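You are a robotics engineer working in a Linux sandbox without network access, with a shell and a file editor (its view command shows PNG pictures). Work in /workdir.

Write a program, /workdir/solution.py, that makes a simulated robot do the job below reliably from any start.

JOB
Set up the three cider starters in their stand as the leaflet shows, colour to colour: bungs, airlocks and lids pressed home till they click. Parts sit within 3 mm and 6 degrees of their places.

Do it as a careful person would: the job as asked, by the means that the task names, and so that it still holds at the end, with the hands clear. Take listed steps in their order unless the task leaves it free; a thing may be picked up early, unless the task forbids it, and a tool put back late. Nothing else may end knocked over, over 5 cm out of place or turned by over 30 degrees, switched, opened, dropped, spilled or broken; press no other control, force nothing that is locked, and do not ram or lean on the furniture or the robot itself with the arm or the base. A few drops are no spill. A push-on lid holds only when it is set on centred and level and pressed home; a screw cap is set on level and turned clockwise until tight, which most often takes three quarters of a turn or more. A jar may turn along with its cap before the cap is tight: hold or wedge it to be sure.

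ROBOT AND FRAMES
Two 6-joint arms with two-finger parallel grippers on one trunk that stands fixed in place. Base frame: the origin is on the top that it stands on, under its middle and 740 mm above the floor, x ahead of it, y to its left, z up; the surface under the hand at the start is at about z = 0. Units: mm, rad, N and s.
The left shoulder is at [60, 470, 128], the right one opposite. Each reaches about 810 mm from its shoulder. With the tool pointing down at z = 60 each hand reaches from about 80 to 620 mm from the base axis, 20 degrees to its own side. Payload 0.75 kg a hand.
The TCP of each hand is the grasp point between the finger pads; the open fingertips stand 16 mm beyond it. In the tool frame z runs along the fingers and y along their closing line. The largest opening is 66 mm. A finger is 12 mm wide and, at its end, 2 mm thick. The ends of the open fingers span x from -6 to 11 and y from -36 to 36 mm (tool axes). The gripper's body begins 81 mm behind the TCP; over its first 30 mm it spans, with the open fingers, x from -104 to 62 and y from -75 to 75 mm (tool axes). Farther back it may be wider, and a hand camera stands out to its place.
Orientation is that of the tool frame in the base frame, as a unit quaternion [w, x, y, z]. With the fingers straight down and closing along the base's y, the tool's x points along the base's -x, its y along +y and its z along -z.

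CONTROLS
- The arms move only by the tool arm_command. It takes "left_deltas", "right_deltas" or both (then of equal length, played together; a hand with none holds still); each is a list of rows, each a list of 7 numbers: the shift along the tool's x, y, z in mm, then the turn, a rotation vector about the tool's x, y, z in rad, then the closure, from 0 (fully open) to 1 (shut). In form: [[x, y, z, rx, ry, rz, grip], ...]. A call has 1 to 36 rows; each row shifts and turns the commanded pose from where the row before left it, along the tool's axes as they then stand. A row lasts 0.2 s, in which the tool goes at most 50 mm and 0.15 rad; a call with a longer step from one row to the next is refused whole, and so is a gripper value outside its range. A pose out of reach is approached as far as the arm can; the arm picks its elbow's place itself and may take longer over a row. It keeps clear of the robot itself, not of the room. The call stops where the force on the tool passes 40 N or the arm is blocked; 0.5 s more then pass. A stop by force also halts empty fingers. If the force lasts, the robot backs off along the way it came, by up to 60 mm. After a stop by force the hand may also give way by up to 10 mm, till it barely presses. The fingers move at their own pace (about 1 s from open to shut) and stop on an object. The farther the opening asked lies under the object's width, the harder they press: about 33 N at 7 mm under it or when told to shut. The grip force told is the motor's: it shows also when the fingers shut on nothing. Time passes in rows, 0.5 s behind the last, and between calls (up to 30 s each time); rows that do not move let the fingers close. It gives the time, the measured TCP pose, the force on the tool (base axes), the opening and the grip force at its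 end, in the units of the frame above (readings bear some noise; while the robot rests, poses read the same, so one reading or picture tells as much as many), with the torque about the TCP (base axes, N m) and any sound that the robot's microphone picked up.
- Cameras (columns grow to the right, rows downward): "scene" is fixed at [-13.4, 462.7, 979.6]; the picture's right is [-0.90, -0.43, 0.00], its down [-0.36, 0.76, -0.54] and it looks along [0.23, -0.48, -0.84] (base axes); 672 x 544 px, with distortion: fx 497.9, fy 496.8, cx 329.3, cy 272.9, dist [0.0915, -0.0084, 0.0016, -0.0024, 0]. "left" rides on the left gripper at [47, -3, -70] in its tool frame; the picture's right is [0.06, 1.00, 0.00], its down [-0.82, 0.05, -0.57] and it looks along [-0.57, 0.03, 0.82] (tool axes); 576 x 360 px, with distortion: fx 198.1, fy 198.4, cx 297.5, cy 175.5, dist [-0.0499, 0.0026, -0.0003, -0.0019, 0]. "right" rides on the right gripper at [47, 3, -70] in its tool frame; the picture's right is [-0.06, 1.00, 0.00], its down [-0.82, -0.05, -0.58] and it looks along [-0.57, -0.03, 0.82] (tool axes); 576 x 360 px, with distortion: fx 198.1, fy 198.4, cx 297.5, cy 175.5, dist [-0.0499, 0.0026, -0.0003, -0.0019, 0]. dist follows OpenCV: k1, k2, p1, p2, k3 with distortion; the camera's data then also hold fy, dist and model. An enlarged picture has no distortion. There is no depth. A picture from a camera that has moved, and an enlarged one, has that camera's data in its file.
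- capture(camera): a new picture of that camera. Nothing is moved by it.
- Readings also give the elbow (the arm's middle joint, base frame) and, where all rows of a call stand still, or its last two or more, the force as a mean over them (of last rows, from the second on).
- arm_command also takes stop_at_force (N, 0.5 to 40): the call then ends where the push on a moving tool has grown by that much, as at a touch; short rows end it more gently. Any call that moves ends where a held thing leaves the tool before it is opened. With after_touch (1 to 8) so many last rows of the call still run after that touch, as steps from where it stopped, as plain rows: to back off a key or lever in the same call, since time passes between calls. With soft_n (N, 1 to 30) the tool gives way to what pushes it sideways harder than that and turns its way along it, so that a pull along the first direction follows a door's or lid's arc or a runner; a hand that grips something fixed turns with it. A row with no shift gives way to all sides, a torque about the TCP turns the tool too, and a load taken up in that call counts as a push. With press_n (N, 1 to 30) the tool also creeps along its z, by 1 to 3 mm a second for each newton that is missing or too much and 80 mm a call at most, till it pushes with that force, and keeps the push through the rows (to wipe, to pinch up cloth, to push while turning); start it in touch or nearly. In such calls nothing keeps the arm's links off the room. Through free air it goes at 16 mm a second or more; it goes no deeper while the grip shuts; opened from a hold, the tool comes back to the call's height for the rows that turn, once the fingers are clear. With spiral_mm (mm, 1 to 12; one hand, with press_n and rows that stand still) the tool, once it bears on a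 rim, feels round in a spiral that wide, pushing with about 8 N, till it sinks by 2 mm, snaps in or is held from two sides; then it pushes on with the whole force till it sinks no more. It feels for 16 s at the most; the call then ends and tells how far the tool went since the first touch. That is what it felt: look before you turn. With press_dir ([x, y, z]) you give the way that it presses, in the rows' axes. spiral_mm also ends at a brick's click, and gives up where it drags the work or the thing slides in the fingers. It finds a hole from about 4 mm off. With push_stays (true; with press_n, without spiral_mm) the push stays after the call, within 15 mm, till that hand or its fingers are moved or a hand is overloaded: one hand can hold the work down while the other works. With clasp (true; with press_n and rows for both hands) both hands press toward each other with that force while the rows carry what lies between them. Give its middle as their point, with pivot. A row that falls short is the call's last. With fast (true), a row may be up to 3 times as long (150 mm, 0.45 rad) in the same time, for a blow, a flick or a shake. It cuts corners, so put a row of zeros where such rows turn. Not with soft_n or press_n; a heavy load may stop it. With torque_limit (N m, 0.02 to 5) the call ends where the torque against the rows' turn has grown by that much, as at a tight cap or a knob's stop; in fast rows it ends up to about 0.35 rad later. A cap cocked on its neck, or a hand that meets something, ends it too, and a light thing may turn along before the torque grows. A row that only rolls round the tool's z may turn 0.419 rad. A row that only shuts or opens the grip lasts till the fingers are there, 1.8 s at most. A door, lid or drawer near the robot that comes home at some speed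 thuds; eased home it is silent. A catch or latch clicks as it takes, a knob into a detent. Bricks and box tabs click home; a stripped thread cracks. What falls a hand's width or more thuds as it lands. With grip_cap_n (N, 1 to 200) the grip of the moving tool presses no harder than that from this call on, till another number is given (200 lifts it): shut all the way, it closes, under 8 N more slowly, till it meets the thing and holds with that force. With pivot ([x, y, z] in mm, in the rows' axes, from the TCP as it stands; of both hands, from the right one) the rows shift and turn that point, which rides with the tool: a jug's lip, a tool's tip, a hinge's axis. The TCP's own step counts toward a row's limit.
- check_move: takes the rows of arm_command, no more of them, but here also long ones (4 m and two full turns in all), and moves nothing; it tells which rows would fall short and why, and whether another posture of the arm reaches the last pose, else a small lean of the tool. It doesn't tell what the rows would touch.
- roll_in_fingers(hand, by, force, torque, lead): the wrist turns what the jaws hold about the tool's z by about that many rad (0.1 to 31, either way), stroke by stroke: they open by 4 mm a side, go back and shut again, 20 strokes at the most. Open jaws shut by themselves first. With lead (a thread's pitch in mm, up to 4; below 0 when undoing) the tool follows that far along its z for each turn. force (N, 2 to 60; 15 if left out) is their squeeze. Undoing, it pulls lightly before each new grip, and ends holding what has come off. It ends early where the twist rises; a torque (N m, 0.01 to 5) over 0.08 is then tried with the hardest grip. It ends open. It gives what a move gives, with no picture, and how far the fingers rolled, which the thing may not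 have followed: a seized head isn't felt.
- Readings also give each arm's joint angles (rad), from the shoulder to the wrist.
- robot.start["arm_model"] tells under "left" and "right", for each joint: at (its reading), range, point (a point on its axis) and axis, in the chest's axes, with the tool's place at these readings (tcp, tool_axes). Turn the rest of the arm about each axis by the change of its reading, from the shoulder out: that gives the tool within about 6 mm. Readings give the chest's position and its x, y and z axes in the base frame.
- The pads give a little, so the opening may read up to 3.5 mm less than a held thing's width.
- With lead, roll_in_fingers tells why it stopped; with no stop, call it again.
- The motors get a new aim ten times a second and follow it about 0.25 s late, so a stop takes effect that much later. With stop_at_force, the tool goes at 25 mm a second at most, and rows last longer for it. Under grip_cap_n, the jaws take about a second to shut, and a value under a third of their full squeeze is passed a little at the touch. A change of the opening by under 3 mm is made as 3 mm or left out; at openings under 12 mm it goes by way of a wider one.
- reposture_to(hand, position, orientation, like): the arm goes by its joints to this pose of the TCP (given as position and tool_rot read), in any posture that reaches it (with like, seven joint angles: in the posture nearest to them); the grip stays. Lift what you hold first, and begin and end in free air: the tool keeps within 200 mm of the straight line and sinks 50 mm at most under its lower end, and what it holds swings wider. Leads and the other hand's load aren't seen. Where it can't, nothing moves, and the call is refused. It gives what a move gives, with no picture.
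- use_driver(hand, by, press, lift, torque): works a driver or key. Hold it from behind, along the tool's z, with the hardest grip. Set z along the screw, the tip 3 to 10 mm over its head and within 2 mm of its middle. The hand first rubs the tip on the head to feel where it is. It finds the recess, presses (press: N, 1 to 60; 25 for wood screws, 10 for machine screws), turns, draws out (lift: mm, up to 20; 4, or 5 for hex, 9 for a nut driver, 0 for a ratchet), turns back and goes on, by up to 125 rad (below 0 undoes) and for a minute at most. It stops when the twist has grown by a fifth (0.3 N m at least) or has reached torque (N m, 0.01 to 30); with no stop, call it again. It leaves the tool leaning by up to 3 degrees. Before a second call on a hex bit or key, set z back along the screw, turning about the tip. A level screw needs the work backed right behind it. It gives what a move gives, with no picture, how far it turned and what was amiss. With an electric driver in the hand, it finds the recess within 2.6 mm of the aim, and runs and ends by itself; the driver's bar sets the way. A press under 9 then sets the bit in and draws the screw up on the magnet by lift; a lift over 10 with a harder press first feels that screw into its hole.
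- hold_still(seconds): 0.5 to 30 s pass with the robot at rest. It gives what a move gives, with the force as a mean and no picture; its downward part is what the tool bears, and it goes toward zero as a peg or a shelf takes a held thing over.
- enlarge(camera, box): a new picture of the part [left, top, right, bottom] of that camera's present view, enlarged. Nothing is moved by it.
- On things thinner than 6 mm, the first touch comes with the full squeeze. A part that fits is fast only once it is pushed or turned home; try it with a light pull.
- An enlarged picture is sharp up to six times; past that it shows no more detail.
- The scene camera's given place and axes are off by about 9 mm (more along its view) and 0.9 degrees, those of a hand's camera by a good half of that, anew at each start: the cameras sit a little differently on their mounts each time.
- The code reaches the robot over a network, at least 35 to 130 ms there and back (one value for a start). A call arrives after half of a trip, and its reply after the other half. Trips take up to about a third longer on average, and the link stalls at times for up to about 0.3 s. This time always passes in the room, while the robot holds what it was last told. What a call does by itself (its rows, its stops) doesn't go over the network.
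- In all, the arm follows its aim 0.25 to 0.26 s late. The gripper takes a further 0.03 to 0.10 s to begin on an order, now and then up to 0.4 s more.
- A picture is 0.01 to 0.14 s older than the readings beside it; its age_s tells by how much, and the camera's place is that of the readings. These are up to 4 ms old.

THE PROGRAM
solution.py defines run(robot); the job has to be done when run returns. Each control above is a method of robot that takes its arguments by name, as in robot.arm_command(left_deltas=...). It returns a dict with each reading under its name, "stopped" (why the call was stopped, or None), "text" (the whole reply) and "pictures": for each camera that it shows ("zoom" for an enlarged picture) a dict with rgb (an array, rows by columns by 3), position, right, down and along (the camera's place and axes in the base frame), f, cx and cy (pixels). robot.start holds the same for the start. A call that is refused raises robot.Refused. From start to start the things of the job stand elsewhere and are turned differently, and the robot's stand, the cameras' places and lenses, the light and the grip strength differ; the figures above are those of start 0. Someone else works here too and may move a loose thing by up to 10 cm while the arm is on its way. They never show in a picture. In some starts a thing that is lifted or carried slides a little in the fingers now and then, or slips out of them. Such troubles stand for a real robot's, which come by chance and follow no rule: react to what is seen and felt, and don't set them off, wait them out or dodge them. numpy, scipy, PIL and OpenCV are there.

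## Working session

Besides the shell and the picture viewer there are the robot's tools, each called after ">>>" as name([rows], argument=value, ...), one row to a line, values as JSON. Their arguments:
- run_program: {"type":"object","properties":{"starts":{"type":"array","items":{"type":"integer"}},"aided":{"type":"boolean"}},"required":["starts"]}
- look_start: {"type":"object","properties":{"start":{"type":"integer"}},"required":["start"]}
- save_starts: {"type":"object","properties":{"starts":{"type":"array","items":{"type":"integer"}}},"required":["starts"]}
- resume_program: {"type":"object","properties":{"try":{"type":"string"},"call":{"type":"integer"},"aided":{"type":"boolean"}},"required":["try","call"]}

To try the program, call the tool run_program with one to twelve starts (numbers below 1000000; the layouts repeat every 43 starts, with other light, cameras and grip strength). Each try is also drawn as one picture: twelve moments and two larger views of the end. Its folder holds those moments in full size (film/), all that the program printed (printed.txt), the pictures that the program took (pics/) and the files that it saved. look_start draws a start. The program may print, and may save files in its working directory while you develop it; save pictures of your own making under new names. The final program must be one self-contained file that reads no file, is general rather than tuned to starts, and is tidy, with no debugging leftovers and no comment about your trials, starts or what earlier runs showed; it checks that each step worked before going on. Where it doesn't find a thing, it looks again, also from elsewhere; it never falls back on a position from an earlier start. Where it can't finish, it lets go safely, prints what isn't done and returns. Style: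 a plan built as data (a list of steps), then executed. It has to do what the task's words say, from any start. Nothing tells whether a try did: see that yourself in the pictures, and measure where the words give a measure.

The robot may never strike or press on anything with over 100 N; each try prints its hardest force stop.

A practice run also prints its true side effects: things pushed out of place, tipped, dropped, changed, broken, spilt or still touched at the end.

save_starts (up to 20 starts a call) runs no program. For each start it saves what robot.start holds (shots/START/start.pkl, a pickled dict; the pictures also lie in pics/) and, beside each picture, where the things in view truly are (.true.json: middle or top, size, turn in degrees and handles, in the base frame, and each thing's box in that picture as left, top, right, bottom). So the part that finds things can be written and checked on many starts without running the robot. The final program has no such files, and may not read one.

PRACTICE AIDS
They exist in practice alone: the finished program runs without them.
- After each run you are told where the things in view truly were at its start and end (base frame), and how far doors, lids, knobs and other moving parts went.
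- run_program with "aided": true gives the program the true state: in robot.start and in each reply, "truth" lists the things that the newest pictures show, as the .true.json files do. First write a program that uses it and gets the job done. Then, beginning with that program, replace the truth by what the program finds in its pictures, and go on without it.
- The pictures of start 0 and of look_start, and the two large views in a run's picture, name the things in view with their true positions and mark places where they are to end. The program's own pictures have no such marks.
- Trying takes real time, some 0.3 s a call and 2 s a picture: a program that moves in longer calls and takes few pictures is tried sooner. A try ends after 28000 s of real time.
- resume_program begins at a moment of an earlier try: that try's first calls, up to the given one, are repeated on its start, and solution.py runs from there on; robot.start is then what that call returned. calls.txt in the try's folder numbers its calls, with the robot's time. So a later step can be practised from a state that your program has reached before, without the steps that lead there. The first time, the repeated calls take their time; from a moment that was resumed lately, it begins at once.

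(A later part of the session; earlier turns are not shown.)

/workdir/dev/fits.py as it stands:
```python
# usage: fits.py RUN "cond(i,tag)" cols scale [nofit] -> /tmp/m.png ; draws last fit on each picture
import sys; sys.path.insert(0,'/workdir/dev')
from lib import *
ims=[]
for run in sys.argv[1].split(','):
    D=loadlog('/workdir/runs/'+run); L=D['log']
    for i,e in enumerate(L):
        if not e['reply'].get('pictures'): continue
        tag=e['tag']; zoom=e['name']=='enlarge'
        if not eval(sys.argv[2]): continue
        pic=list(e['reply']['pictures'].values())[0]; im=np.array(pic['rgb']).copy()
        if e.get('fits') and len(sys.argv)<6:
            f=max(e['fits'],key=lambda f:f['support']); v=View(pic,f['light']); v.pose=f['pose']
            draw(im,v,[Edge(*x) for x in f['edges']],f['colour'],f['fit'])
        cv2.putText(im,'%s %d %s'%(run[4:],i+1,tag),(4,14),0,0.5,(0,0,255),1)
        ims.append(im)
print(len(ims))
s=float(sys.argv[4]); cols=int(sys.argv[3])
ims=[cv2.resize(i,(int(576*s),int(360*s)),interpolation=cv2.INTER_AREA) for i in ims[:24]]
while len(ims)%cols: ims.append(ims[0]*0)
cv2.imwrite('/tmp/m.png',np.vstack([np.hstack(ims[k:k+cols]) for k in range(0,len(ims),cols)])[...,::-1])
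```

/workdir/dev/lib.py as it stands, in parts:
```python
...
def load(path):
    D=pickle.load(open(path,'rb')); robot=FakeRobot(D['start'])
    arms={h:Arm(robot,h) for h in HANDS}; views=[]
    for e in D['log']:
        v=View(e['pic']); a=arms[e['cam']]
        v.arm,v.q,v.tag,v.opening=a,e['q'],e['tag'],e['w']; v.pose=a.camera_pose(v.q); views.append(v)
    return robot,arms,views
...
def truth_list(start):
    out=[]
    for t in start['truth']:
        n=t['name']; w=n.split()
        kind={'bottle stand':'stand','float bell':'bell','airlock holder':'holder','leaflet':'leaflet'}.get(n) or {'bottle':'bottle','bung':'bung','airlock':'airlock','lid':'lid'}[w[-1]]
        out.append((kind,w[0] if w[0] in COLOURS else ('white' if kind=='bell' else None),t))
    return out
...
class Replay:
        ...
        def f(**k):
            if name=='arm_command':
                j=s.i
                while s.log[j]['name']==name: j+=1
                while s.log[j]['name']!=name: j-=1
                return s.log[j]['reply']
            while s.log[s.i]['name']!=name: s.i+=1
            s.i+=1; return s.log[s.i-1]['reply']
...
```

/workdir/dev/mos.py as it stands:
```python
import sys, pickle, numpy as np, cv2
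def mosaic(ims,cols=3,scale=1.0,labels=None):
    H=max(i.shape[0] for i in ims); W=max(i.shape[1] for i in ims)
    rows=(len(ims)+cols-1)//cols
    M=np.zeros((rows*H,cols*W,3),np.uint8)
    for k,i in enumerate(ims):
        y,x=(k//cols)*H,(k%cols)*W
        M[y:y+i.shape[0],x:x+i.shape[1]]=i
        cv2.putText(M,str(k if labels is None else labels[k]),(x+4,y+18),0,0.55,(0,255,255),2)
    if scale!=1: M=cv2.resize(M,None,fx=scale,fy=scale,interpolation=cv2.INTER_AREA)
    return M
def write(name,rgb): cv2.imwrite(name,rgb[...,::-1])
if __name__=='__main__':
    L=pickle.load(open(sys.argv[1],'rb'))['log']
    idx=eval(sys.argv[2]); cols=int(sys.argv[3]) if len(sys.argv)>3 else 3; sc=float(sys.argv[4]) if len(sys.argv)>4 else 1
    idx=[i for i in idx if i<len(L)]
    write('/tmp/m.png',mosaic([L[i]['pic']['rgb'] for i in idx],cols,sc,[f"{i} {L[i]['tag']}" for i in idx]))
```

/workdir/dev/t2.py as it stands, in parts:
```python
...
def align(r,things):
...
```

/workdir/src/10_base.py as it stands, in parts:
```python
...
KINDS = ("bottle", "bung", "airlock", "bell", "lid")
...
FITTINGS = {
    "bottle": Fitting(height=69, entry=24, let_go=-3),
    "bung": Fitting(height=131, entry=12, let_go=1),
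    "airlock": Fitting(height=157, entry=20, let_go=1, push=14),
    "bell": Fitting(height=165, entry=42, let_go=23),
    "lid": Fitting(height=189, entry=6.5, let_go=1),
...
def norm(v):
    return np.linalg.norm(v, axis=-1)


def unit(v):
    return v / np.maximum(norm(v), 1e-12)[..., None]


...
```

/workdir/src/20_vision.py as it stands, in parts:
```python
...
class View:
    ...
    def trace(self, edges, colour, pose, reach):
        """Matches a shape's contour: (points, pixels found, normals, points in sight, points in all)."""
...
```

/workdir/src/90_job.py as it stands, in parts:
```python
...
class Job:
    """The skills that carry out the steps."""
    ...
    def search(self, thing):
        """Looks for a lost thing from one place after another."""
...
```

```bash
cd /workdir && awk '/PUT green airlock/,/PICK/' runs/020_start13/trace.txt | cut -c1-135 | head -70; awk '/PUT red lid/,/PICK/' runs/020_start13/trace.txt | cut -c1-135 | head -60
```

```text
 397 t 445 PUT green airlock green True left lean 90 96
 400 t 457   at left [256. 121. 223.] q [-0.83 -0.12  2.58  0.56 -1.06 -0.37] miss [ 0.6 -0.8  4. ]
 402 t 457   see_held green airlock sup 0.44/0.54 w 30.3 dG [0. 0. 0.] [0. 0. 0.] est-true [-0.3  1.8  0.7] tilt 1/7 true [249. 122. 21
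 404 t 459     descend 27 miss [-0.   0.5  0.9] [-0.3  0.1  0.1]
 406 t 460   see_starter green bung sup 0.97/0.97 moved [-0.2  0.1 -0.1] est-true [ 0.8 -0.1  1.3] tilt 0/0 true [247. 125. 131.]
 408 t 462     descend 23 miss [-0.4 -0.5  0.7] [-0.1  0.1  0.1]
 409 t 463     sink 6.0 push 2 off [-1.  -0.4 19. ] [-0.1 -0.1 -0.2] Fz 10.6 
 410 t 464     sink 6.0 push 2 off [-1.1 -0.3 19. ] [-0.6 -0.5 -0.1] Fz 15.0 
 415 t 468     descend 27 miss [ 0.8 -0.4  0.7] [ 0.2 -0.1  0.1]
 417 t 469   see_held green airlock sup 0.39/0.45 w 30.3 dG [0. 0. 0.] [0. 0. 0.] est-true [0.4 2.7 0.2] tilt 0/6 true [248. 122. 186.]
 418 t 469   see_starter green bung sup 1.00/1.00 moved [-0.1 -0.2 -0.2] est-true [ 0.7 -0.3  1. ] tilt 0/0 true [247. 125. 131.]
 419 t 470     descend 23 miss [-0.5  0.8 -1.4] [ 0.   0.1 -0.2]
 420 t 471     sink 6.0 push 2 off [-0.8  0.4 19.4] [-0.5 -0.5 -0.2] Fz 10.6 
 421 t 472     sink 6.0 push 2 off [-1.2  0.2 19.3] [-0.8 -0.9 -0.2] Fz 15.7 
 427 t 477     descend 27 miss [ 0.2  0.3 -1.2] [0.6 0.  0.4]
 429 t 477   see_held green airlock sup 0.43/0.46 w 30.3 dG [0. 0. 0.] [0. 0. 0.] est-true [0.2 2.4 0.8] tilt 1/6 true [247. 122. 183.]
 430 t 477   see_starter green bung sup 0.76/0.76 moved [-0.   0.2  0.4] est-true [ 0.7 -0.1  1.4] tilt 0/0 true [247. 125. 131.]
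 431 t 479     descend 23 miss [ 0.9 -0.1  1.2] [-0.   0.2 -0.1]
 432 t 480     sink 6.0 push 2 off [-0.7 -0.5 19. ] [-0.2 -0.3 -0.2] Fz 7.1 
 433 t 480     sink 6.0 push 2 off [-0.7 -0.  18.9] [-0.5 -0.7 -0.1] Fz 12.8 
 436 t 483     descend 27 miss [-0.9 -0.1  0.1] [ 0.2  0.2 -0.3]
 438 t 484   see_held green airlock sup 0.40/0.48 w 30.3 dG [0. 0. 0.] [0. 0. 0.] est-true [-0.2  2.3  0.9] tilt 0/6 true [247. 122. 18
 439 t 484   see_starter green bung sup 0.92/0.92 moved [-0.3 -0.5 -0.2] est-true [ 0.4 -0.6  1.2] tilt 0/0 true [247. 125. 131.]
 440 t 485     descend 23 miss [-0.4  0.3  0.3] [0.3 0.3 0.1]
 441 t 486     sink 6.0 push 2 off [-0.2 -0.5 19.4] [-0.5 -0.1 -0.1] Fz 10.4 
 442 t 487     sink 6.0 push 2 off [-0.2 -0.4 19.4] [-1.1 -0.7 -0.3] Fz 14.5 
 443 t 488 RECOVER the green airlock does not go in
 447 t 492 PUT green airlock green True left lean 90 96
 449 t 495   at left [255. 120. 216.] q [-0.57  0.11  2.31  1.28 -1.42 -0.73] miss [ 0.6 -1.5 -3.2]
 451 t 495   see_held green airlock sup 0.42/0.45 w 30.3 dG [0. 0. 0.] [0. 0. 0.] est-true [2.1 2.9 0.2] tilt 0/6 true [246. 120. 211.]
 455 t 499     descend 27 miss [-0.4  0.5  0.8] [-0.   0.5 -0. ]
 457 t 500   see_starter green bung sup 1.00/1.00 moved [ 0.4  0.4 -0.2] est-true [ 0.7 -0.2  0.9] tilt 0/0 true [247. 125. 131.]
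 459 t 502     descend 23 miss [-0.2  0.1 -1.2] [-0.  -0.  -0.2]
 460 t 502     sink 6.0 push 2 off [-0.8 -0.6 19.5] [-0.4 -0.7 -0.2] Fz 12.4 
 461 t 503     sink 6.0 push 2 off [-0.7 -0.4 19.4] [-0.7 -0.7 -0.2] Fz 15.9 
 464 t 506     descend 27 miss [-0.  -0.1  1. ] [ 0.2 -0.2  0.1]
 466 t 506   see_held green airlock sup 0.41/0.43 w 30.3 dG [0. 0. 0.] [0. 0. 0.] est-true [1.3 2.7 0.2] tilt 0/6 true [246. 122. 185.]
 467 t 506   see_starter green bung sup 0.99/0.99 moved [ 0.1 -0.4  0.1] est-true [ 0.9 -0.6  1. ] tilt 0/0 true [247. 125. 131.]
 468 t 508     descend 23 miss [-0.9  0.3 -1.2] [ 0.3  0.5 -0.1]
 469 t 509     sink 6.0 push 2 off [-0.8  0.  19.1] [-0.4 -0.6 -0.3] Fz 11.2 
 470 t 510     sink 6.0 push 2 off [-0.7  0.1 19.1] [-1.  -0.8 -0.3] Fz 15.3 
 477 t 515     descend 27 miss [-1.2  0.6 -0.3] [ 0.2 -0.3  0.3]
 479 t 516   see_held green airlock sup 0.44/0.47 w 30.3 dG [0. 0. 0.] [0. 0. 0.] est-true [1.9 2.9 0.7] tilt 0/6 true [245. 122. 184.]
 480 t 516   see_starter green bung sup 0.99/0.99 moved [-0.2 -0.1 -0.1] est-true [ 0.6 -0.7  0.9] tilt 0/0 true [247. 125. 131.]
 482 t 518     descend 23 miss [ 0.2 -0.6  0.7] [0.1 0.1 0.1]
 483 t 519     sink 6.0 push 2 off [-0.7  0.2 19.2] [ 0.2 -0.3 -0.4] Fz 11.2 
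 484 t 520     sink 6.0 push 2 off [-0.7  0.4 19.2] [-0.3 -0.8 -0.5] Fz 15.1 
 487 t 522     descend 27 miss [-0.2 -0.3 -0.1] [-0.  -0.6 -0.1]
 489 t 523   see_held green airlock sup 0.41/0.44 w 30.3 dG [0. 0. 0.] [0. 0. 0.] est-true [1.3 2.1 0.3] tilt 0/6 true [246. 122. 184.]
 490 t 523   see_starter green bung sup 0.85/0.85 moved [ 0.7 -0.1  0.2] est-true [ 1.4 -0.8  1.1] tilt 0/0 true [247. 125. 131.]
 491 t 524     descend 23 miss [ 0.7  0.5 -0.7] [0.1 0.3 0.6]
 492 t 525     sink 6.0 push 2 off [-0.6  0.1 19.2] [-0.3 -0.5 -0.3] Fz 10.0 
 493 t 526     sink 6.0 push 2 off [-0.8  0.6 19.1] [-0.5 -0.7 -0.6] Fz 12.8 
 494 t 527 RECOVER the green airlock does not go in
 498 t 531 PUT green airlock green True left lean 90 96
 502 t 550   at left [257. 119. 219.] q [-0.57  0.11  2.3  -1.86  1.48  2.4 ] miss [ 1.8 -2.  -0.2]
 504 t 550   see_held green airlock sup 0.46/0.46 w 30.3 dG [-0.2  0.4  1.1] [-0. -2. -1.] est-true [1.3 1.1 1.5] tilt 2/6 true [249. 1
 506 t 553     descend 27 miss [ 0.4  0.1 -0.8] [ 0.3 -0.4  0.2]
 508 t 554   see_starter green bung sup 0.97/0.97 moved [-0.7  0.   0.3] est-true [ 0.6 -0.7  1.4] tilt 0/0 true [247. 125. 131.]
 509 t 554     descend 23 miss [0.8 0.  0.1] [ 0.2  0.3 -0. ]
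 510 t 555     sink 6.0 push 2 off [-1.2  0.6 19.6] [-0.3 -0.3 -0.4] Fz 10.1 
 511 t 556     sink 6.0 push 2 off [-1.6  0.8 19.6] [-0.8 -0.9 -0.3] Fz 15.4 
 516 t 560     descend 27 miss [ 0.2 -0.8  1.1] [ 0.1 -0.5 -0.2]
 518 t 561   see_held green airlock sup 0.44/0.46 w 30.3 dG [0. 0. 0.] [0. 0. 0.] est-true [1.8 1.5 0.5] tilt 0/4 true [246. 122. 186.]
 519 t 561   see_starter green bung sup 0.95/0.95 moved [ 0.2 -0.2 -0.1] est-true [0.8 0.1 1.3] tilt 0/0 true [247. 124. 131.]
 521 t 563     descend 23 miss [-0.2  0.2 -1.3] [-0.1  0.5  0.3]
 522 t 564     sink 6.0 push 2 off [-0.8  1.4 19.7] [ 0.  -0.4 -0.3] Fz 10.6 
 523 t 565     sink 6.0 push 2 off [-1.3  1.8 11.6] [ 0.6 -0.5 -0.6] Fz 3.4 
 524 t 566     sink 6.0 push 2 off [-1.8  1.1  3.3] [ 0.9 -0.6 -0.8] Fz 5.3 
 525 t 566     sink 2.3 push 2 off [-1.8  1.2  1.2] [ 0.9 -0.8 -0.8] Fz 9.4 
 854 t 944 PUT red lid red True right lean 38 38
 857 t 955   at right [347.  99. 262.] q [1.1  0.64 0.63 0.01 1.25 0.02] miss [ 2.  -0.5  3.8]
 859 t 955   see_held red lid sup 0.87/0.87 w 40.0 dG [ 0.1 -0.  -0.2] [ 0.  0. -0.] est-true [-0.1  1.6  0.3] tilt 0/0 true [342. 103.
 865 t 961     descend 13.5 miss [-0.9  0.4 -1.4] [ 0.1 -0.1 -0.3]
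 867 t 962   see_starter bell sup 0.68/0.68 moved [ 0.4 -0.7 -1.4] est-true [ 0.2 -0.6  0. ] tilt 0/0 true [340. 105. 165.]
 872 t 966     descend 9.5 miss [-1.9 -0.7 -0.7] [0.2 0.1 0.2]
 873 t 967     sink 6.0 push 2 off [-1.1  0.4  6.3] [ 0.3 -0.1  0.2] Fz 9.4 
 874 t 968     sink 5.3 push 2 off [-0.2  0.9  5.3] [ 0.4 -0.2  0.3] Fz 10.0 
 875 t 968     sink 4.3 push 2 off [-0.2  1.   4.9] [ 0.4 -0.2  0.3] Fz 3.3 
 882 t 974     descend 13.5 miss [ 1.  -0.4 -0.3] [-0.1  0.  -0.1]
 884 t 975   see_held red lid sup 0.39/0.86 w 40.0 dG [-0.1  0.  -0.2] [ 1. -7. -1.] est-true [0.2 0.9 0.3] tilt 7/7 true [341. 103. 20
 885 t 975   see_starter bell sup 0.87/0.87 moved [-0.2  0.   0.3] est-true [ 1.  -0.6  0.3] tilt 0/0 true [339. 105. 165.]
 887 t 978     descend 9.5 miss [-0.2  0.4 -0.1] [ 0.3  0.2 -0.1]
 888 t 979     sink 6.0 push 2 off [ 0.2 -1.   6.1] [ 0.3  0.  -0.1] Fz 9.7 
 889 t 980     sink 5.1 push 2 off [ 0.  -0.6  6.1] [ 0.6 -0.3 -0. ] Fz 7.4 
 893 t 984     descend 13.5 miss [-0.7  0.4 -0.5] [-0.2 -0.1  0.2]
 895 t 985   see_held red lid sup 0.91/0.91 w 40.0 dG [ 0. -0.  0.] [-0.  0.  0.] est-true [ 0.1  1.6 -0.5] tilt 0/0 true [339. 103. 20
 896 t 985   see_starter bell sup 0.87/0.87 moved [-0.3  0.2  0.2] est-true [ 0.7 -0.4  0.5] tilt 0/0 true [339. 105. 165.]
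 897 t 986     descend 9.5 miss [-0.5  0.5  0.3] [-0.1  0.2  0.1]
 898 t 987     sink 6.0 push 2 off [-1.1 -1.3  6.1] [0.  0.  0.1] Fz 8.9 
 899 t 988     sink 5.1 push 2 off [-1.  -1.4  5.8] [ 0.4 -0.5  0.1] Fz 11.3 
 906 t 994     descend 13.5 miss [-0.6 -0.1  0.8] [0.2 0.1 0. ]
 908 t 995   see_held red lid sup 0.91/0.91 w 40.0 dG [ 0.  -0.  -0.1] [ 0. -0. -0.] est-true [0.  1.2 0.3] tilt 0/0 true [339. 103. 20
 909 t 995   see_starter bell sup 0.75/0.75 moved [ 0.4 -0.2  0. ] est-true [ 1.1 -0.6  0.5] tilt 0/0 true [339. 105. 165.]
 912 t 997     descend 9.5 miss [ 0.3 -0.1 -0.2] [-0.   0.1  0. ]
 913 t 998     sink 6.0 push 2 off [ 0.2 -1.4  6. ] [ 0.3  0.  -0.2] Fz 9.0 
 914 t 999     sink 5.0 push 2 off [0.  1.5 5.3] [ 0.9 -0.3 -0.4] Fz 7.4 
 915 t1000 RECOVER the red lid does not go in
 919 t1005 PUT red lid red True right lean 38 31
 922 t1019   at right [179. -55.  74.] q [ 1.37  0.66  1.2  -0.17  1.81  2.65] miss [ 0.4  2.  -0.6]
 924 t1019   see_held red lid sup 0.76/0.76 w 40.0 dG [-0.4  0.  -0.4] [-1. -0.  1.] est-true [ 0.3 -1.3 -0. ] tilt 2/1 true [173. -55.
 931 t1025     descend 6 miss [ 0.6 -0.7 -1.4] [-0.2 -0.1  0. ]
 932 t1026     sink 6.0 push 1 off [ 1.  -0.8  0.6] [-0.   0.  -0.2] Fz 9.9 
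 933 t1027     sink 4.6 push 1 off [ 0.9 -0.7  0.5] [-0.1 -0.2 -0.5] Fz 11.0 
 937 t1031 PICK red lid red True
 955 t1054 PUT red lid red True left lean 12 12
 957 t1060   at left [346. 100. 257.] q [-0.9   0.24  1.17 -0.02  1.56  0.12] miss [-0.2 -3.7 -1.2]
 959 t1060   see_held red lid sup 0.70/0.70 w 40.0 dG [ 0.  -0.  -0.1] [ 0.  0. -0.] est-true [ 1.9 -0.3 -0.3] tilt 0/0 true [338. 101.
 960 t1060   see_starter bell sup 0.72/0.72 moved [0.8 1.2 2.5] est-true [0.9 1.6 2.9] tilt 0/0 true [340. 104. 165.]
 963 t1063     descend 9.5 miss [-0.3 -0.8  1.3] [-0.2 -0.1 -0.3]
 964 t1064     sink 6.0 push 2 off [-0.3 -0.5  3.5] [ 0.1 -0.1 -0.3] Fz 9.3 
 965 t1065     sink 2.5 push 2 off [-0.3 -0.4 -1.2] [ 0.2 -0.2 -0. ] Fz 9.0 
 969 t1069 FINISH red lid
 972 t1072   at left [351. 100. 270.] q [-0.9   0.25  1.11 -0.02  1.6   0.11] miss [ 1.2 -0.7 -0.5]
 973 t1072     white 0.0
 973 t1072   see_starter red lid sup 0.89/0.89 moved [-0.9  0.8 -1.4] est-true [-0.   1.4  0.6] tilt 0/0 true [340. 105. 190.]
 980 t1078     descend 7 miss [0.2 0.3 0.6] [ 0.3 -0.1  0.2]
 981 t1079     sink 6.0 push 0 off [0.9 0.5 0.4] [-0.   0.  -0.1] Fz 4.9 
 982 t1080     sink 1.0 push 4 off [ 0.6  0.8 -0.1] [-0.1 -0.1 -0.1] Fz 6.8 
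 983 t1081     sink 1.0 push 7 off [ 0.3  0.7 -0.3] [ 0.1 -0.  -0.1] Fz 11.2 
 984 t1081     sink 1.0 push 10 off [ 0.2  0.7 -0.4] [ 0.2 -0.2 -0.2] Fz 15.7 
 985 t1082     !! left None snap F [8.3, -7.8, 25.6] w 20.0
 985 t1082     sink 1.0 push 14 off [-0.2  1.3 -1.4] [ 0.3 -0.  -0. ] Fz 25.6 snap
 990 t1086     white 0.0
 990 t1086   see_starter red lid sup 0.90/0.90 moved [ 0.2 -0.9 -1.4] est-true [0.2 0.5 0.2] tilt 0/0 true [340. 105. 189.]
 990 t1086 PICK green lid green True
```

```bash
cd /workdir && export OMP_NUM_THREADS=1 OPENBLAS_NUM_THREADS=1; python3 - <<'E'
exec(open('/workdir/dev/lib.py').read())
for run,i in (('020_start0',725),('020_start1',542),('020_start10',552)):
    L=pickle.load(open('/workdir/runs/%s/log.pkl'%run,'rb'))['log']
    for k in range(i-1,i+1):
        e=L[k]; r=e['reply']; print(run,k+1,e['name'],[x for x in r if x not in ('truth','text') and not x.startswith(('left','right','chest'))])
        print('   ',[ (x,r[x]) for x in r if 'reach' in x],[l for l in r['text'].split('\n') if not l.startswith(('left','right','chest','t:'))][:3], r.get('right_position'), np.round(r.get('right_joint angles'),2))
        if k==i-1: print(np.array(e['args']['right_deltas']).round(2))
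print(L and pickle.load(open('/workdir/runs/020_start0/log.pkl','rb'))['start']['arm_model']['right']['range'])
E
python3 dev/fits.py 020_start13 "i+1 in (393,394,395,396,397,402,417,451,859,867,895,896,959,960)" 4 0.62
```

```text
020_start0 725 arm_command ['stopped', 't', 'pictures']
    [('right hand out of reach, approached as far as the arm can', "row 3 (row 3: the arm would meet the robot's body; short by 10.0 mm and 0.017 rad)")] [] [148.0, -348.1, 54.1] [ 0.91 -0.37  0.    2.58  0.03  1.12 -2.55]
[[-0.47 -1.11 12.01 -0.01 -0.02 -0.02  0.14]
 [ 0.39 -0.64  8.59 -0.   -0.   -0.01  0.14]
 [ 0.11 -0.4   8.51 -0.   -0.   -0.01  0.14]]
020_start0 726 arm_command ['stopped', 't', 'pictures']
    [] [] [148.0, -348.1, 54.0] [ 0.91 -0.37  0.    2.58  0.03  1.12 -2.55]
020_start1 542 arm_command ['stopped', 't', 'pictures']
    [('right hand out of reach, approached as far as the arm can', "row 3 (row 3: the arm would meet the robot's body; short by 8.0 mm and 0.0 rad)")] [] [194.3, -383.1, 59.0] [-0.04 -0.23  0.    2.59  0.51  1.24  0.64]
[[-4.88 -0.03  6.88 -0.    0.   -0.01  0.24]
 [-4.76 -0.46  6.89 -0.    0.   -0.    0.24]
 [-4.62 -0.86  6.89 -0.   -0.   -0.    0.24]]
020_start1 543 arm_command ['stopped', 't', 'pictures']
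    [] [] [194.2, -383.0, 58.9] [-0.04 -0.23  0.    2.59  0.51  1.24  0.64]
020_start10 552 arm_command ['stopped', 't', 'pictures']
    [] [] [364.2, -275.9, 80.0] [ 0.68  0.37  0.    1.63 -0.2   1.54  2.68]
[[ 8.5  -1.24  9.82 -0.02  0.01 -0.03  0.42]
 [ 6.34 -0.02 10.36 -0.01  0.01 -0.02  0.42]]
020_start10 553 arm_command ['stopped', 't', 'pictures']
    [] [] [364.2, -275.9, 79.7] [ 0.68  0.37  0.    1.64 -0.2   1.54  2.68]
[[-3.05433, 3.05433], [-1.81514, 1.22173], [0.0, 0.0], [0.03491, 3.10669], [-3.05433, 3.05433], [-1.8326, 2.19911], [-3.05433, 3.05433]]
10
```

View /tmp/m.png

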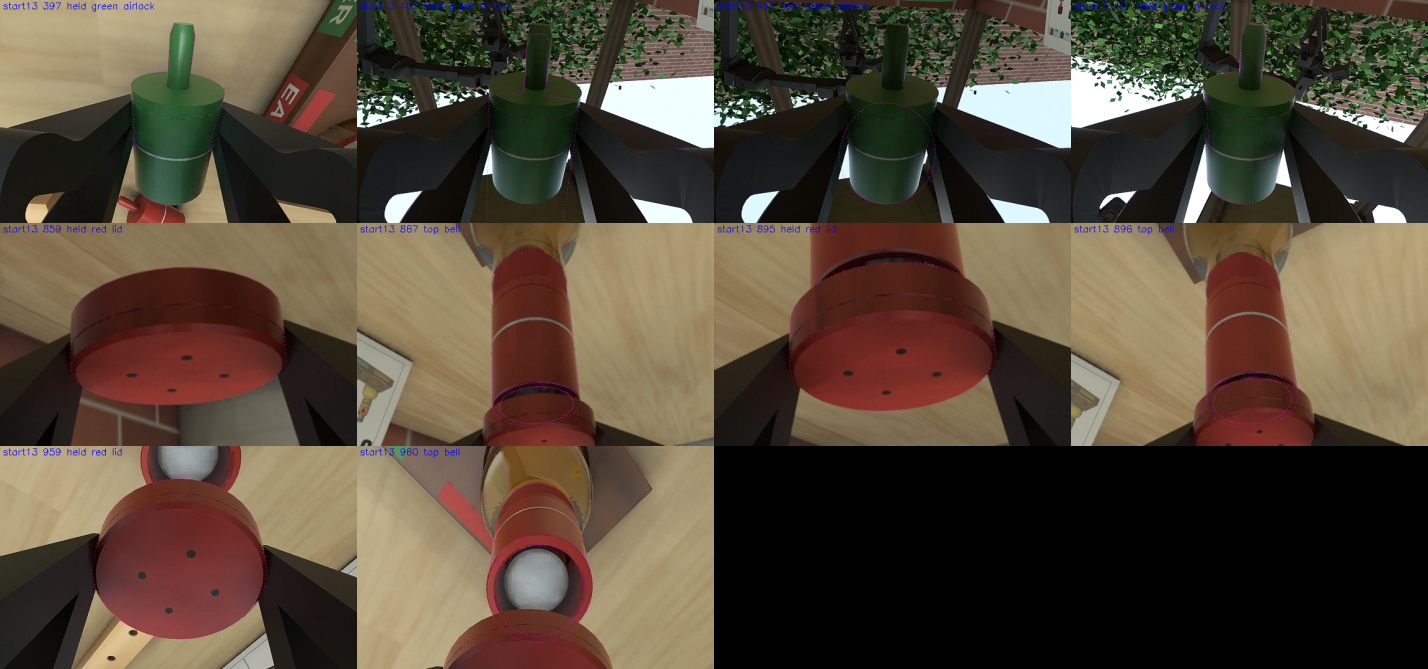

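```bash
cd /workdir && export OMP_NUM_THREADS=1 OPENBLAS_NUM_THREADS=1; sed -n '/PICK green airlock/,/PUT green airlock/p' runs/020_start13/trace.txt | cut -c1-150 | tail -9; cat > dev/align.py <<'E'
# usage: align.py RUNPREFIX : true-minus-estimated offset at the first sink of each insertion try, in the hand's heading frame
exec(open('/workdir/dev/lib.py').read())
import re,collections
rows=collections.defaultdict(list)
for run in sorted(glob.glob('/workdir/runs/%s_start*'%sys.argv[1])):
    try: L=pickle.load(open(run+'/log.pkl','rb'))['log']
    except Exception: continue
    T=open(run+'/trace.txt').read().split('\n'); cur=None; fresh=False; n=0
    for j,l in enumerate(T):
        m=re.search(r'PUT (?:(\w+) )?(bottle|bung|airlock|bell|lid) (\w+) True (\w+) lean (-?\d+)',l)
        if m: cur=m.groups(); n=0; fresh=False
        elif re.search('PICK|FINISH|RECOVER',l): cur=None
        elif cur and ('see_starter' in l or 'see_stand' in l): fresh=True
        elif cur and fresh and ' sink ' in l:
            fresh=False; i=int(l[:4]); e=L[i-2]['reply']; _,kind,col,hand,lean=cur
            off=[np.array(x.split(),float) for x in re.findall(r'\[([^\]]*)\]',T[j-1]) if 'descend' in T[j-1]]
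            ends=[]
            for l2 in T[j:]:
                if ' sink ' in l2: ends.append(float(re.findall(r'\[([^\]]*)\]',l2)[0].split()[2]))
                elif '!!' not in l2: break
            ok=ends[-1]<(FITTINGS[kind].entry+FITTINGS[kind].let_go)/2
            tl=truth_list(e); below={'bung':'bottle','airlock':'bung','bell':'airlock','lid':'airlock'}.get(kind)
            b=[t for k,c,t in tl if k==below and c==col]
            if not b or not off: n+=1; continue
            b=np.array(b[0]['centre']); h=[t for k,c,t in tl if k==kind and norm(np.array(t['centre'])[:2]-b[:2])<15]
            if not h: n+=1; continue
            w,x,y,z=e[hand+'_tool_rot']; R=Rotation.from_quat([x,y,z,w]).as_matrix(); side=unit(R[:,1]*[1,1,0]); fwd=np.cross(side,Z)
            rel=np.array(h[0]['centre'])-b; err=rel-off[0]-Job.PECKS[n%len(Job.PECKS)]
            rows[kind,int(lean)].append((err@fwd,err@side,h[0]['tilt'],ok,n,rel@fwd,rel@side,run[-2:].strip('t')+':%d'%i)); n+=1
for key in sorted(rows):
    a=np.array([r[:7] for r in rows[key]],float); first=a[:,4]==0
    print('%-8s %4d n %2d  err fwd %5.2f +-%.2f side %5.2f +-%.2f tilt %.1f max %d first ok %d/%d'%(*key,len(a),a[:,0].mean(),a[:,0].std(),a[:,1].mean(),a[:,1].std(),a[:,2].mean(),a[:,2].max(),a[first,3].sum(),first.sum()),' fails:',['%s(%.1f,%.1f)'%(r[7],r[5],r[6]) for r in rows[key] if not r[3]][:8])
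E
python3 dev/align.py 020
```

```text
 377 t 421 PICK green airlock green True
 381 t 434   at left [313. -21.  70.] q [-1.1   0.78  0.88  0.    1.51 -1.15] miss [-0.7 -1.1 -7.1]
 383 t 434   see_part green airlock sup 0.85/0.85 moved [ 0.8 -0.2 -0.3] est-true [ 1.1  0.3 -0.3] tilt 90/90 true [302. -19.  17.]
 388 t 438     descend 28 miss [-1.1 -0.8  1.6] [ 0.2 -0.1 -0.1]
 390 t 439   see_part green airlock sup 0.88/0.88 moved [ 0.1 -0.2 -0. ] est-true [ 1.2  0.1 -0.4] tilt 90/90 true [302. -19.  17.]
 392 t 441     descend 0 miss [ 0.1  0.1 -0.6] [-0.3 -0.2  0.3]
 397 t 445   see_held green airlock sup 0.71/0.71 w 30.3 dG [ 0.7 -0.4 -3.6] [-0.  6.  0.] est-true [ 1.2 -1.1  3.3] tilt 97/90 true [302. -16.  69.]
 397 t 445 PUT green airlock green True left lean 90 96
airlock    55 n 24  err fwd -1.16 +-0.56 side -0.06 +-0.62 tilt 0.8 max 1 first ok 18/20  fails: ['1:442(-1.0,-0.2)', '1:451(-0.7,-1.2)', '9:417(-3.0,1.0)', '9:427(-2.0,-1.0)']
airlock    65 n  4  err fwd -0.65 +-0.66 side -0.21 +-0.33 tilt 0.8 max 1 first ok 4/4  fails: []
airlock    78 n  2  err fwd -0.20 +-0.62 side -1.33 +-0.32 tilt 2.0 max 3 first ok 2/2  fails: []
airlock    90 n 14  err fwd  2.29 +-0.94 side  0.03 +-0.32 tilt 4.6 max 6 first ok 1/5  fails: ['13:409(2.9,-0.7)', '13:420(2.4,1.4)', '13:432(1.9,-0.5)', '13:441(4.1,-0.0)', '13:460(3.2,-0.2)', '13:469(2.9,0.8)', '13:483(3.4,-1.2)', '13:492(3.6,2.0)']
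bell        0 n 10  err fwd -0.14 +-0.89 side  0.57 +-0.51 tilt 1.3 max 3 first ok 10/10  fails: []
bell       12 n  4  err fwd -0.94 +-0.86 side  0.41 +-0.54 tilt 1.2 max 2 first ok 4/4  fails: []
bell       25 n  6  err fwd -0.34 +-0.99 side  0.19 +-0.76 tilt 1.8 max 4 first ok 6/6  fails: []
bell       38 n  5  err fwd -0.78 +-0.70 side  0.21 +-0.43 tilt 1.0 max 2 first ok 5/5  fails: []
bung      -12 n  1  err fwd -0.31 +-0.00 side -0.51 +-0.00 tilt 0.0 max 0 first ok 1/1  fails: []
bung        0 n 15  err fwd -0.27 +-0.70 side  0.35 +-0.53 tilt 0.2 max 1 first ok 15/15  fails: []
bung       12 n  8  err fwd -0.15 +-0.46 side  0.09 +-0.48 tilt 0.0 max 0 first ok 8/8  fails: []
bung       25 n  5  err fwd -0.14 +-0.73 side  0.29 +-0.64 tilt 0.8 max 1 first ok 5/5  fails: []
bung       38 n  1  err fwd -0.26 +-0.00 side -0.32 +-0.00 tilt 0.0 max 0 first ok 1/1  fails: []
lid         0 n  2  err fwd -1.15 +-0.11 side  0.76 +-0.53 tilt 1.0 max 1 first ok 2/2  fails: []
lid        12 n 10  err fwd -0.95 +-0.62 side  0.71 +-0.41 tilt 0.5 max 1 first ok 10/10  fails: []
lid        25 n  3  err fwd -0.02 +-0.44 side  0.59 +-0.33 tilt 0.7 max 1 first ok 3/3  fails: []
lid        38 n 16  err fwd -1.09 +-0.89 side -0.50 +-0.61 tilt 0.4 max 1 first ok 6/9  fails: ['13:786(-2.7,-1.7)', '13:796(-1.5,-2.4)', '13:873(-2.7,0.8)', '13:888(0.1,-2.2)', '13:898(-0.9,1.8)', '13:913(-2.2,-2.3)', '9:757(-2.2,-0.2)', '9:768(-1.2,-1.9)']
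lid        50 n  1  err fwd -2.24 +-0.00 side -0.71 +-0.00 tilt 0.0 max 0 first ok 1/1  fails: []
```

```bash
cd /workdir && export OMP_NUM_THREADS=1 OPENBLAS_NUM_THREADS=1; cat > dev/bias.py <<'E'
# usage: bias.py RUNPREFIX : est-true of see_held / see_starter / see_part in the hand's heading frame
exec(open('/workdir/dev/lib.py').read())
import re,collections
rows=collections.defaultdict(list)
for run in sorted(glob.glob('/workdir/runs/%s_start*'%sys.argv[1])):
    try: L=pickle.load(open(run+'/log.pkl','rb'))['log']
    except Exception: continue
    T=open(run+'/trace.txt').read().split('\n'); hand=None; mode=None; last={}
    for l in T:
        m=re.search(r'  at (left|right)',l)
        if m: hand=m.group(1)
        m=re.search(r' (PUT|PICK|FINISH|SEARCH) ',l)
        if m: mode=m.group(1); last={}
        m=re.search(r'(see_held|see_starter) (?:(\w+) )?(bottle|bung|airlock|bell|lid) sup ([\d.]+).*est-true \[([^\]]*)\] tilt \S+ true \[([^\]]*)\]',l)
        if m and mode=='PUT':
            i=int(l[:4]); e=next(x['reply'] for x in L[i-1::-1] if x['name']=='arm_command')
            w,x,y,z=e[hand+'_tool_rot']; R=Rotation.from_quat([x,y,z,w]).as_matrix(); side=unit(R[:,1]*[1,1,0]); fwd=np.cross(side,Z)
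            lean=np.degrees(np.arctan2(R[:,2]@fwd,-R[2,2])); d=np.array(m.group(5).split(),float); tr=np.array(m.group(6).split(),float)
            if tr[2]<100 or not np.isfinite(d).all() or norm(d)>6: continue
            v=np.array([d@fwd,d@side,d[2]]); kind=m.group(3)
            if m.group(1)=='see_held': last=dict(kind=kind,v=v)
            elif last and KINDS.index(kind)==KINDS.index(last['kind'])-1:
                rows[last['kind'],hand,'<32' if lean<32 else '>32' if lean<72 else '>72'].append(np.r_[last['v'],v,last['v']-v])
for key in sorted(rows):
    a=np.array(rows[key]); f=lambda x:'%5.2f %5.2f %5.2f'%tuple(x)
    print('%-8s %-5s %s n %2d held'%(*key,len(a)),f(a.mean(0)[:3]),'| top',f(a.mean(0)[3:6]),'| diff',f(a.mean(0)[6:]),'sd',f(a.std(0)[6:]))
E
python3 dev/bias.py 020
```

```text
airlock  left  >32 n  6 held  0.50  0.13  0.52 | top -0.06  0.19  0.98 | diff  0.56 -0.06 -0.47 sd  0.36  0.32  0.50
airlock  left  >72 n 13 held -2.25  0.82  0.73 | top  0.13  0.76  1.18 | diff -2.38  0.06 -0.45 sd  0.90  0.45  0.35
airlock  right >32 n 22 held  0.76 -0.04 -0.10 | top -0.48 -0.05  0.44 | diff  1.24  0.02 -0.54 sd  0.56  0.58  0.34
airlock  right >72 n  3 held -0.86  0.72 -0.23 | top -0.69 -0.19  0.23 | diff -0.17  0.91 -0.47 sd  0.97  0.51  0.29
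bell     left  <32 n 14 held  0.20  0.03  1.05 | top -0.16  0.49  1.16 | diff  0.35 -0.46 -0.11 sd  0.85  0.58  1.37
bell     left  >32 n  2 held  1.17  0.31  0.50 | top -0.79  0.50  1.20 | diff  1.96 -0.19 -0.70 sd  0.10  0.49  0.40
bell     right <32 n  6 held  0.14  0.72  1.08 | top  0.26  1.04  0.73 | diff -0.12 -0.33  0.35 sd  1.04  0.15  1.05
bell     right >32 n  3 held  1.01  0.26  0.03 | top  1.07  0.03  0.50 | diff -0.06  0.22 -0.47 sd  0.12  0.54  0.29
lid      left  <32 n  9 held  0.41  0.60  0.36 | top  0.01  1.02  2.00 | diff  0.40 -0.42 -1.64 sd  0.92  0.85  0.82
lid      left  >32 n  3 held  0.36 -0.72  0.73 | top  1.37 -0.87  0.50 | diff -1.01  0.15  0.23 sd  0.66  0.94  0.09
lid      right <32 n  9 held  1.17  0.10  0.10 | top  0.82 -0.30  0.98 | diff  0.35  0.40 -0.88 sd  2.06  0.95  1.20
lid      right >32 n 11 held  1.19  0.52 -0.52 | top -1.08  0.09 -0.21 | diff  2.27  0.43 -0.31 sd  1.19  1.32  0.31
```

```bash
cd /workdir && export OMP_NUM_THREADS=1 OPENBLAS_NUM_THREADS=1; grep -h -B1 "PUT.*airlock" runs/020_start*/trace.txt | grep -v "^--" | paste - - | awk '{$1=$1};1' | cut -c1-190 | sed 's/see_held//;s/true \[[^]]*\] [0-9]* t *[0-9]* PUT/PUT/' | head -50;  python3 dev/fits.py 020_start13,020_start9 "tag.startswith('held') and 'airlock' in tag and (i<398 if run=='020_start13' else i<420)" 3 1.0
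```

```text
456 t 498  yellow airlock sup 1.00/1.00 w 32.5 dG [ 0.3 0.2 -0.1] [-0. 0. 0.] est-true [ 1.3 0.8 -0.2] tilt 91/90 PUT yellow airlock yellow True righ
497 t 542  red airlock sup 0.98/0.98 w 32.9 dG [1.2 0.2 0.7] [-0. 1. 0.] est-true [1.1 0.2 0.4] tilt 91/90 PUT red airlock red True right lean 55 56
538 t 590  green airlock sup 0.94/0.94 w 32.9 dG [0. 0.1 0.1] [-0. 0. 0.] est-true [ 0.7 -0.4 0. ] tilt 90/90 PUT green airlock green True right lean
398 t 443  yellow airlock sup 0.80/0.80 w 31.8 dG [-0.3 0.3 -0.4] [0. 2. 0.] est-true [0.6 1.4 0.2] tilt 88/90 PUT yellow airlock yellow True right lea
428 t 487  yellow airlock sup 0.96/0.96 w 32.0 dG [-0.1 0.3 0.1] [-0. 1. 0.] est-true [ 0.8 0.6 -0.8] tilt 91/90 PUT yellow airlock yellow True right
494 t 545  red airlock sup 0.98/0.98 w 32.8 dG [ 0. 0.4 -0.1] [ 0. 1. -1.] est-true [0.8 0.6 0.1] tilt 91/90 PUT red airlock red True right lean 65 6
584 t 669  green airlock sup 0.77/0.77 w 31.8 dG [ 0. 0. -0.7] [-0. 3. 0.] est-true [ 1.4 -0.2 1.5] tilt 93/90 PUT green airlock green True right lea
359 t 408  yellow airlock sup 1.00/1.00 w 32.9 dG [ 1.5 -0. -0.5] [-0. 1. 0.] est-true [-0.3 -0.7 -1. ] tilt 90/90 PUT yellow airlock yellow True rig
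400 t 455  green airlock sup 0.98/0.98 w 32.5 dG [-0.3 0.1 -0. ] [ 0. 4. -0.] est-true [-0. 0.8 -1.4] tilt 94/94 PUT green airlock green True right lea
447 t 511  red airlock sup 0.99/0.99 w 32.5 dG [ 0. -0. -0.1] [-0. 0. 0.] est-true [ 0.2 -0.2 -0.5] tilt 90/90 PUT red airlock red True right lean 55
355 t 392  green airlock sup 0.95/0.95 w 32.6 dG [-0.3 -0.1 -0.1] [-0. 2. 0.] est-true [ 1.3 0.1 -0.5] tilt 92/91 PUT green airlock green True left lea
402 t 446  red airlock sup 1.00/1.00 w 32.4 dG [ 0.5 0. -0.3] [ 0. -0. -0.] est-true [-0.4 -0.3 0.4] tilt 90/90 PUT red airlock red True right lean -12
433 t 498  red airlock sup 0.91/0.91 w 31.9 dG [-0.2 0.1 0.1] [-0. 0. 1.] est-true [0.6 0.4 0.2] tilt 90/90 PUT red airlock red True right lean 55 55
349 t 391  yellow airlock sup 1.00/1.00 w 32.6 dG [-0.2 0.1 0.3] [-0. 0. 0.] est-true [-0.7 0.7 -0.7] tilt 91/90 PUT yellow airlock yellow True right
397 t 445  green airlock sup 0.71/0.71 w 30.3 dG [ 0.7 -0.4 -3.6] [-0. 6. 0.] est-true [ 1.2 -1.1 3.3] tilt 97/90 PUT green airlock green True left lea
443 t 488 RECOVER the green airlock does not go in 447 t 492 PUT green airlock green True left lean 90 96
494 t 527 RECOVER the green airlock does not go in 498 t 531 PUT green airlock green True left lean 90 96
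551 t 598  red airlock sup 0.92/0.92 w 31.8 dG [0.3 0.1 0.1] [-0. 1. 0.] est-true [ 0.3 0.5 -0.5] tilt 90/90 PUT red airlock red True left lean 55 55
361 t 403  yellow airlock sup 0.97/0.97 w 32.5 dG [-0.5 0.2 -0.9] [ 0. 0. -0.] est-true [-0.1 -1.1 0.3] tilt 90/90 PUT yellow airlock yellow True right
403 t 456  red airlock sup 0.79/0.79 w 31.6 dG [ 0.2 0. -1.2] [0. 2. 0.] est-true [-0.4 -1. 2. ] tilt 87/90 PUT red airlock red True right lean -90 -
434 t 500  red airlock sup 0.86/0.86 w 31.9 dG [-0.2 -0.4 0.2] [ 0. 0. -0.] est-true [ 1.2 -0.1 -0.1] tilt 90/90 PUT red airlock red True left lean 65 6
478 t 551  green airlock sup 0.95/0.95 w 32.9 dG [ 0.2 0.1 -1. ] [ 0. 0. -1.] est-true [ 0.7 0.1 -0.1] tilt 91/90 PUT green airlock green True left lea
85 t 130  red airlock sup 0.81/0.81 w 31.7 dG [ 0.3 -0.2 -1. ] [-0. 1. -0.] est-true [-0.8 0.8 2.4] tilt 91/90 PUT red airlock red False left lean 120 12
395 t 455  yellow airlock sup 0.91/0.91 w 31.9 dG [-0.1 0.1 -0. ] [-0. -0. 0.] est-true [ 0.5 0.5 -0.4] tilt 90/90 PUT yellow airlock yellow True rig
438 t 505  green airlock sup 0.94/0.94 w 32.8 dG [-0.1 0.2 -0.7] [ 0. 0. -0.] est-true [ 0.3 -0.5 -1. ] tilt 90/90 PUT green airlock green True right
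487 t 562  red airlock sup 0.85/0.85 w 31.9 dG [-0. 0.1 -0.9] [ 0. 2. -0.] est-true [-0.5 1.6 1.5] tilt 92/91 PUT red airlock red True left lean 90 92
391 t 454  yellow airlock sup 0.98/0.98 w 32.9 dG [1.3 0.2 0.2] [ 0. 1. -0.] est-true [-0. -0. -0.3] tilt 90/90 PUT yellow airlock yellow True right 
437 t 508  green airlock sup 0.98/0.98 w 32.4 dG [ 0.5 0.1 -0.2] [ 0. 0. -0.] est-true [ 0.5 -0.1 -1.3] tilt 90/90 PUT green airlock green True right
482 t 559  red airlock sup 0.98/0.98 w 32.4 dG [-0.1 0.1 -0.7] [-0. 1. 0.] est-true [0.8 1.3 0.3] tilt 91/90 PUT red airlock red True right lean 55 5
89 t 137  yellow airlock sup 0.93/0.93 w 32.9 dG [-0. 0.1 0.3] [-0. -1. 0.] est-true [-0. -1.2 0.5] tilt 89/90 PUT yellow airlock yellow False right lea
443 t 505  yellow airlock sup 0.92/0.92 w 31.7 dG [-0.4 0. -0.2] [-0. 1. 0.] est-true [ 0.6 -1. 0. ] tilt 91/91 PUT yellow airlock yellow True right 
485 t 551  green airlock sup 0.96/0.96 w 32.4 dG [0.4 0.2 0.3] [-0. 0. 0.] est-true [-0.6 -0.6 -0.7] tilt 91/90 PUT green airlock green True right le
524 t 596  red airlock sup 0.77/0.77 w 31.3 dG [ 0.1 0.4 -1.8] [ 0. 3. -0.] est-true [-0.9 -0.1 1.6] tilt 93/90 PUT red airlock red True right lean 9
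338 t 391  yellow airlock sup 0.77/0.77 w 30.4 dG [ 0.1 0.7 -0.4] [0. 0. 1.] est-true [-0.2 0.1 -0.6] tilt 90/90 PUT yellow airlock yellow True right
369 t 433  yellow airlock sup 0.97/0.97 w 31.9 dG [-0. 0.1 -0.4] [ 0. -0. -0.] est-true [-0.3 -0.1 -0.9] tilt 90/90 PUT yellow airlock yellow True left 
406 t 480  red airlock sup 0.99/0.99 w 32.3 dG [ 0.3 0.1 -0.8] [ 0. 2. -0.] est-true [ 0.4 -0.5 -0.6] tilt 93/92 PUT red airlock red True right lean 
469 t 549  green airlock sup 0.86/0.86 w 32.7 dG [ 0.1 0.1 -1.1] [-0. 0. -0.] est-true [-0.1 0.1 -0.8] tilt 90/90 PUT green airlock green True right lea
498 t 592  green airlock sup 0.92/0.92 w 31.9 dG [-0.9 -0.1 0.6] [-0. 3. 0.] est-true [-0.4 0.5 -0.3] tilt 93/93 PUT green airlock green True left lean
9
```

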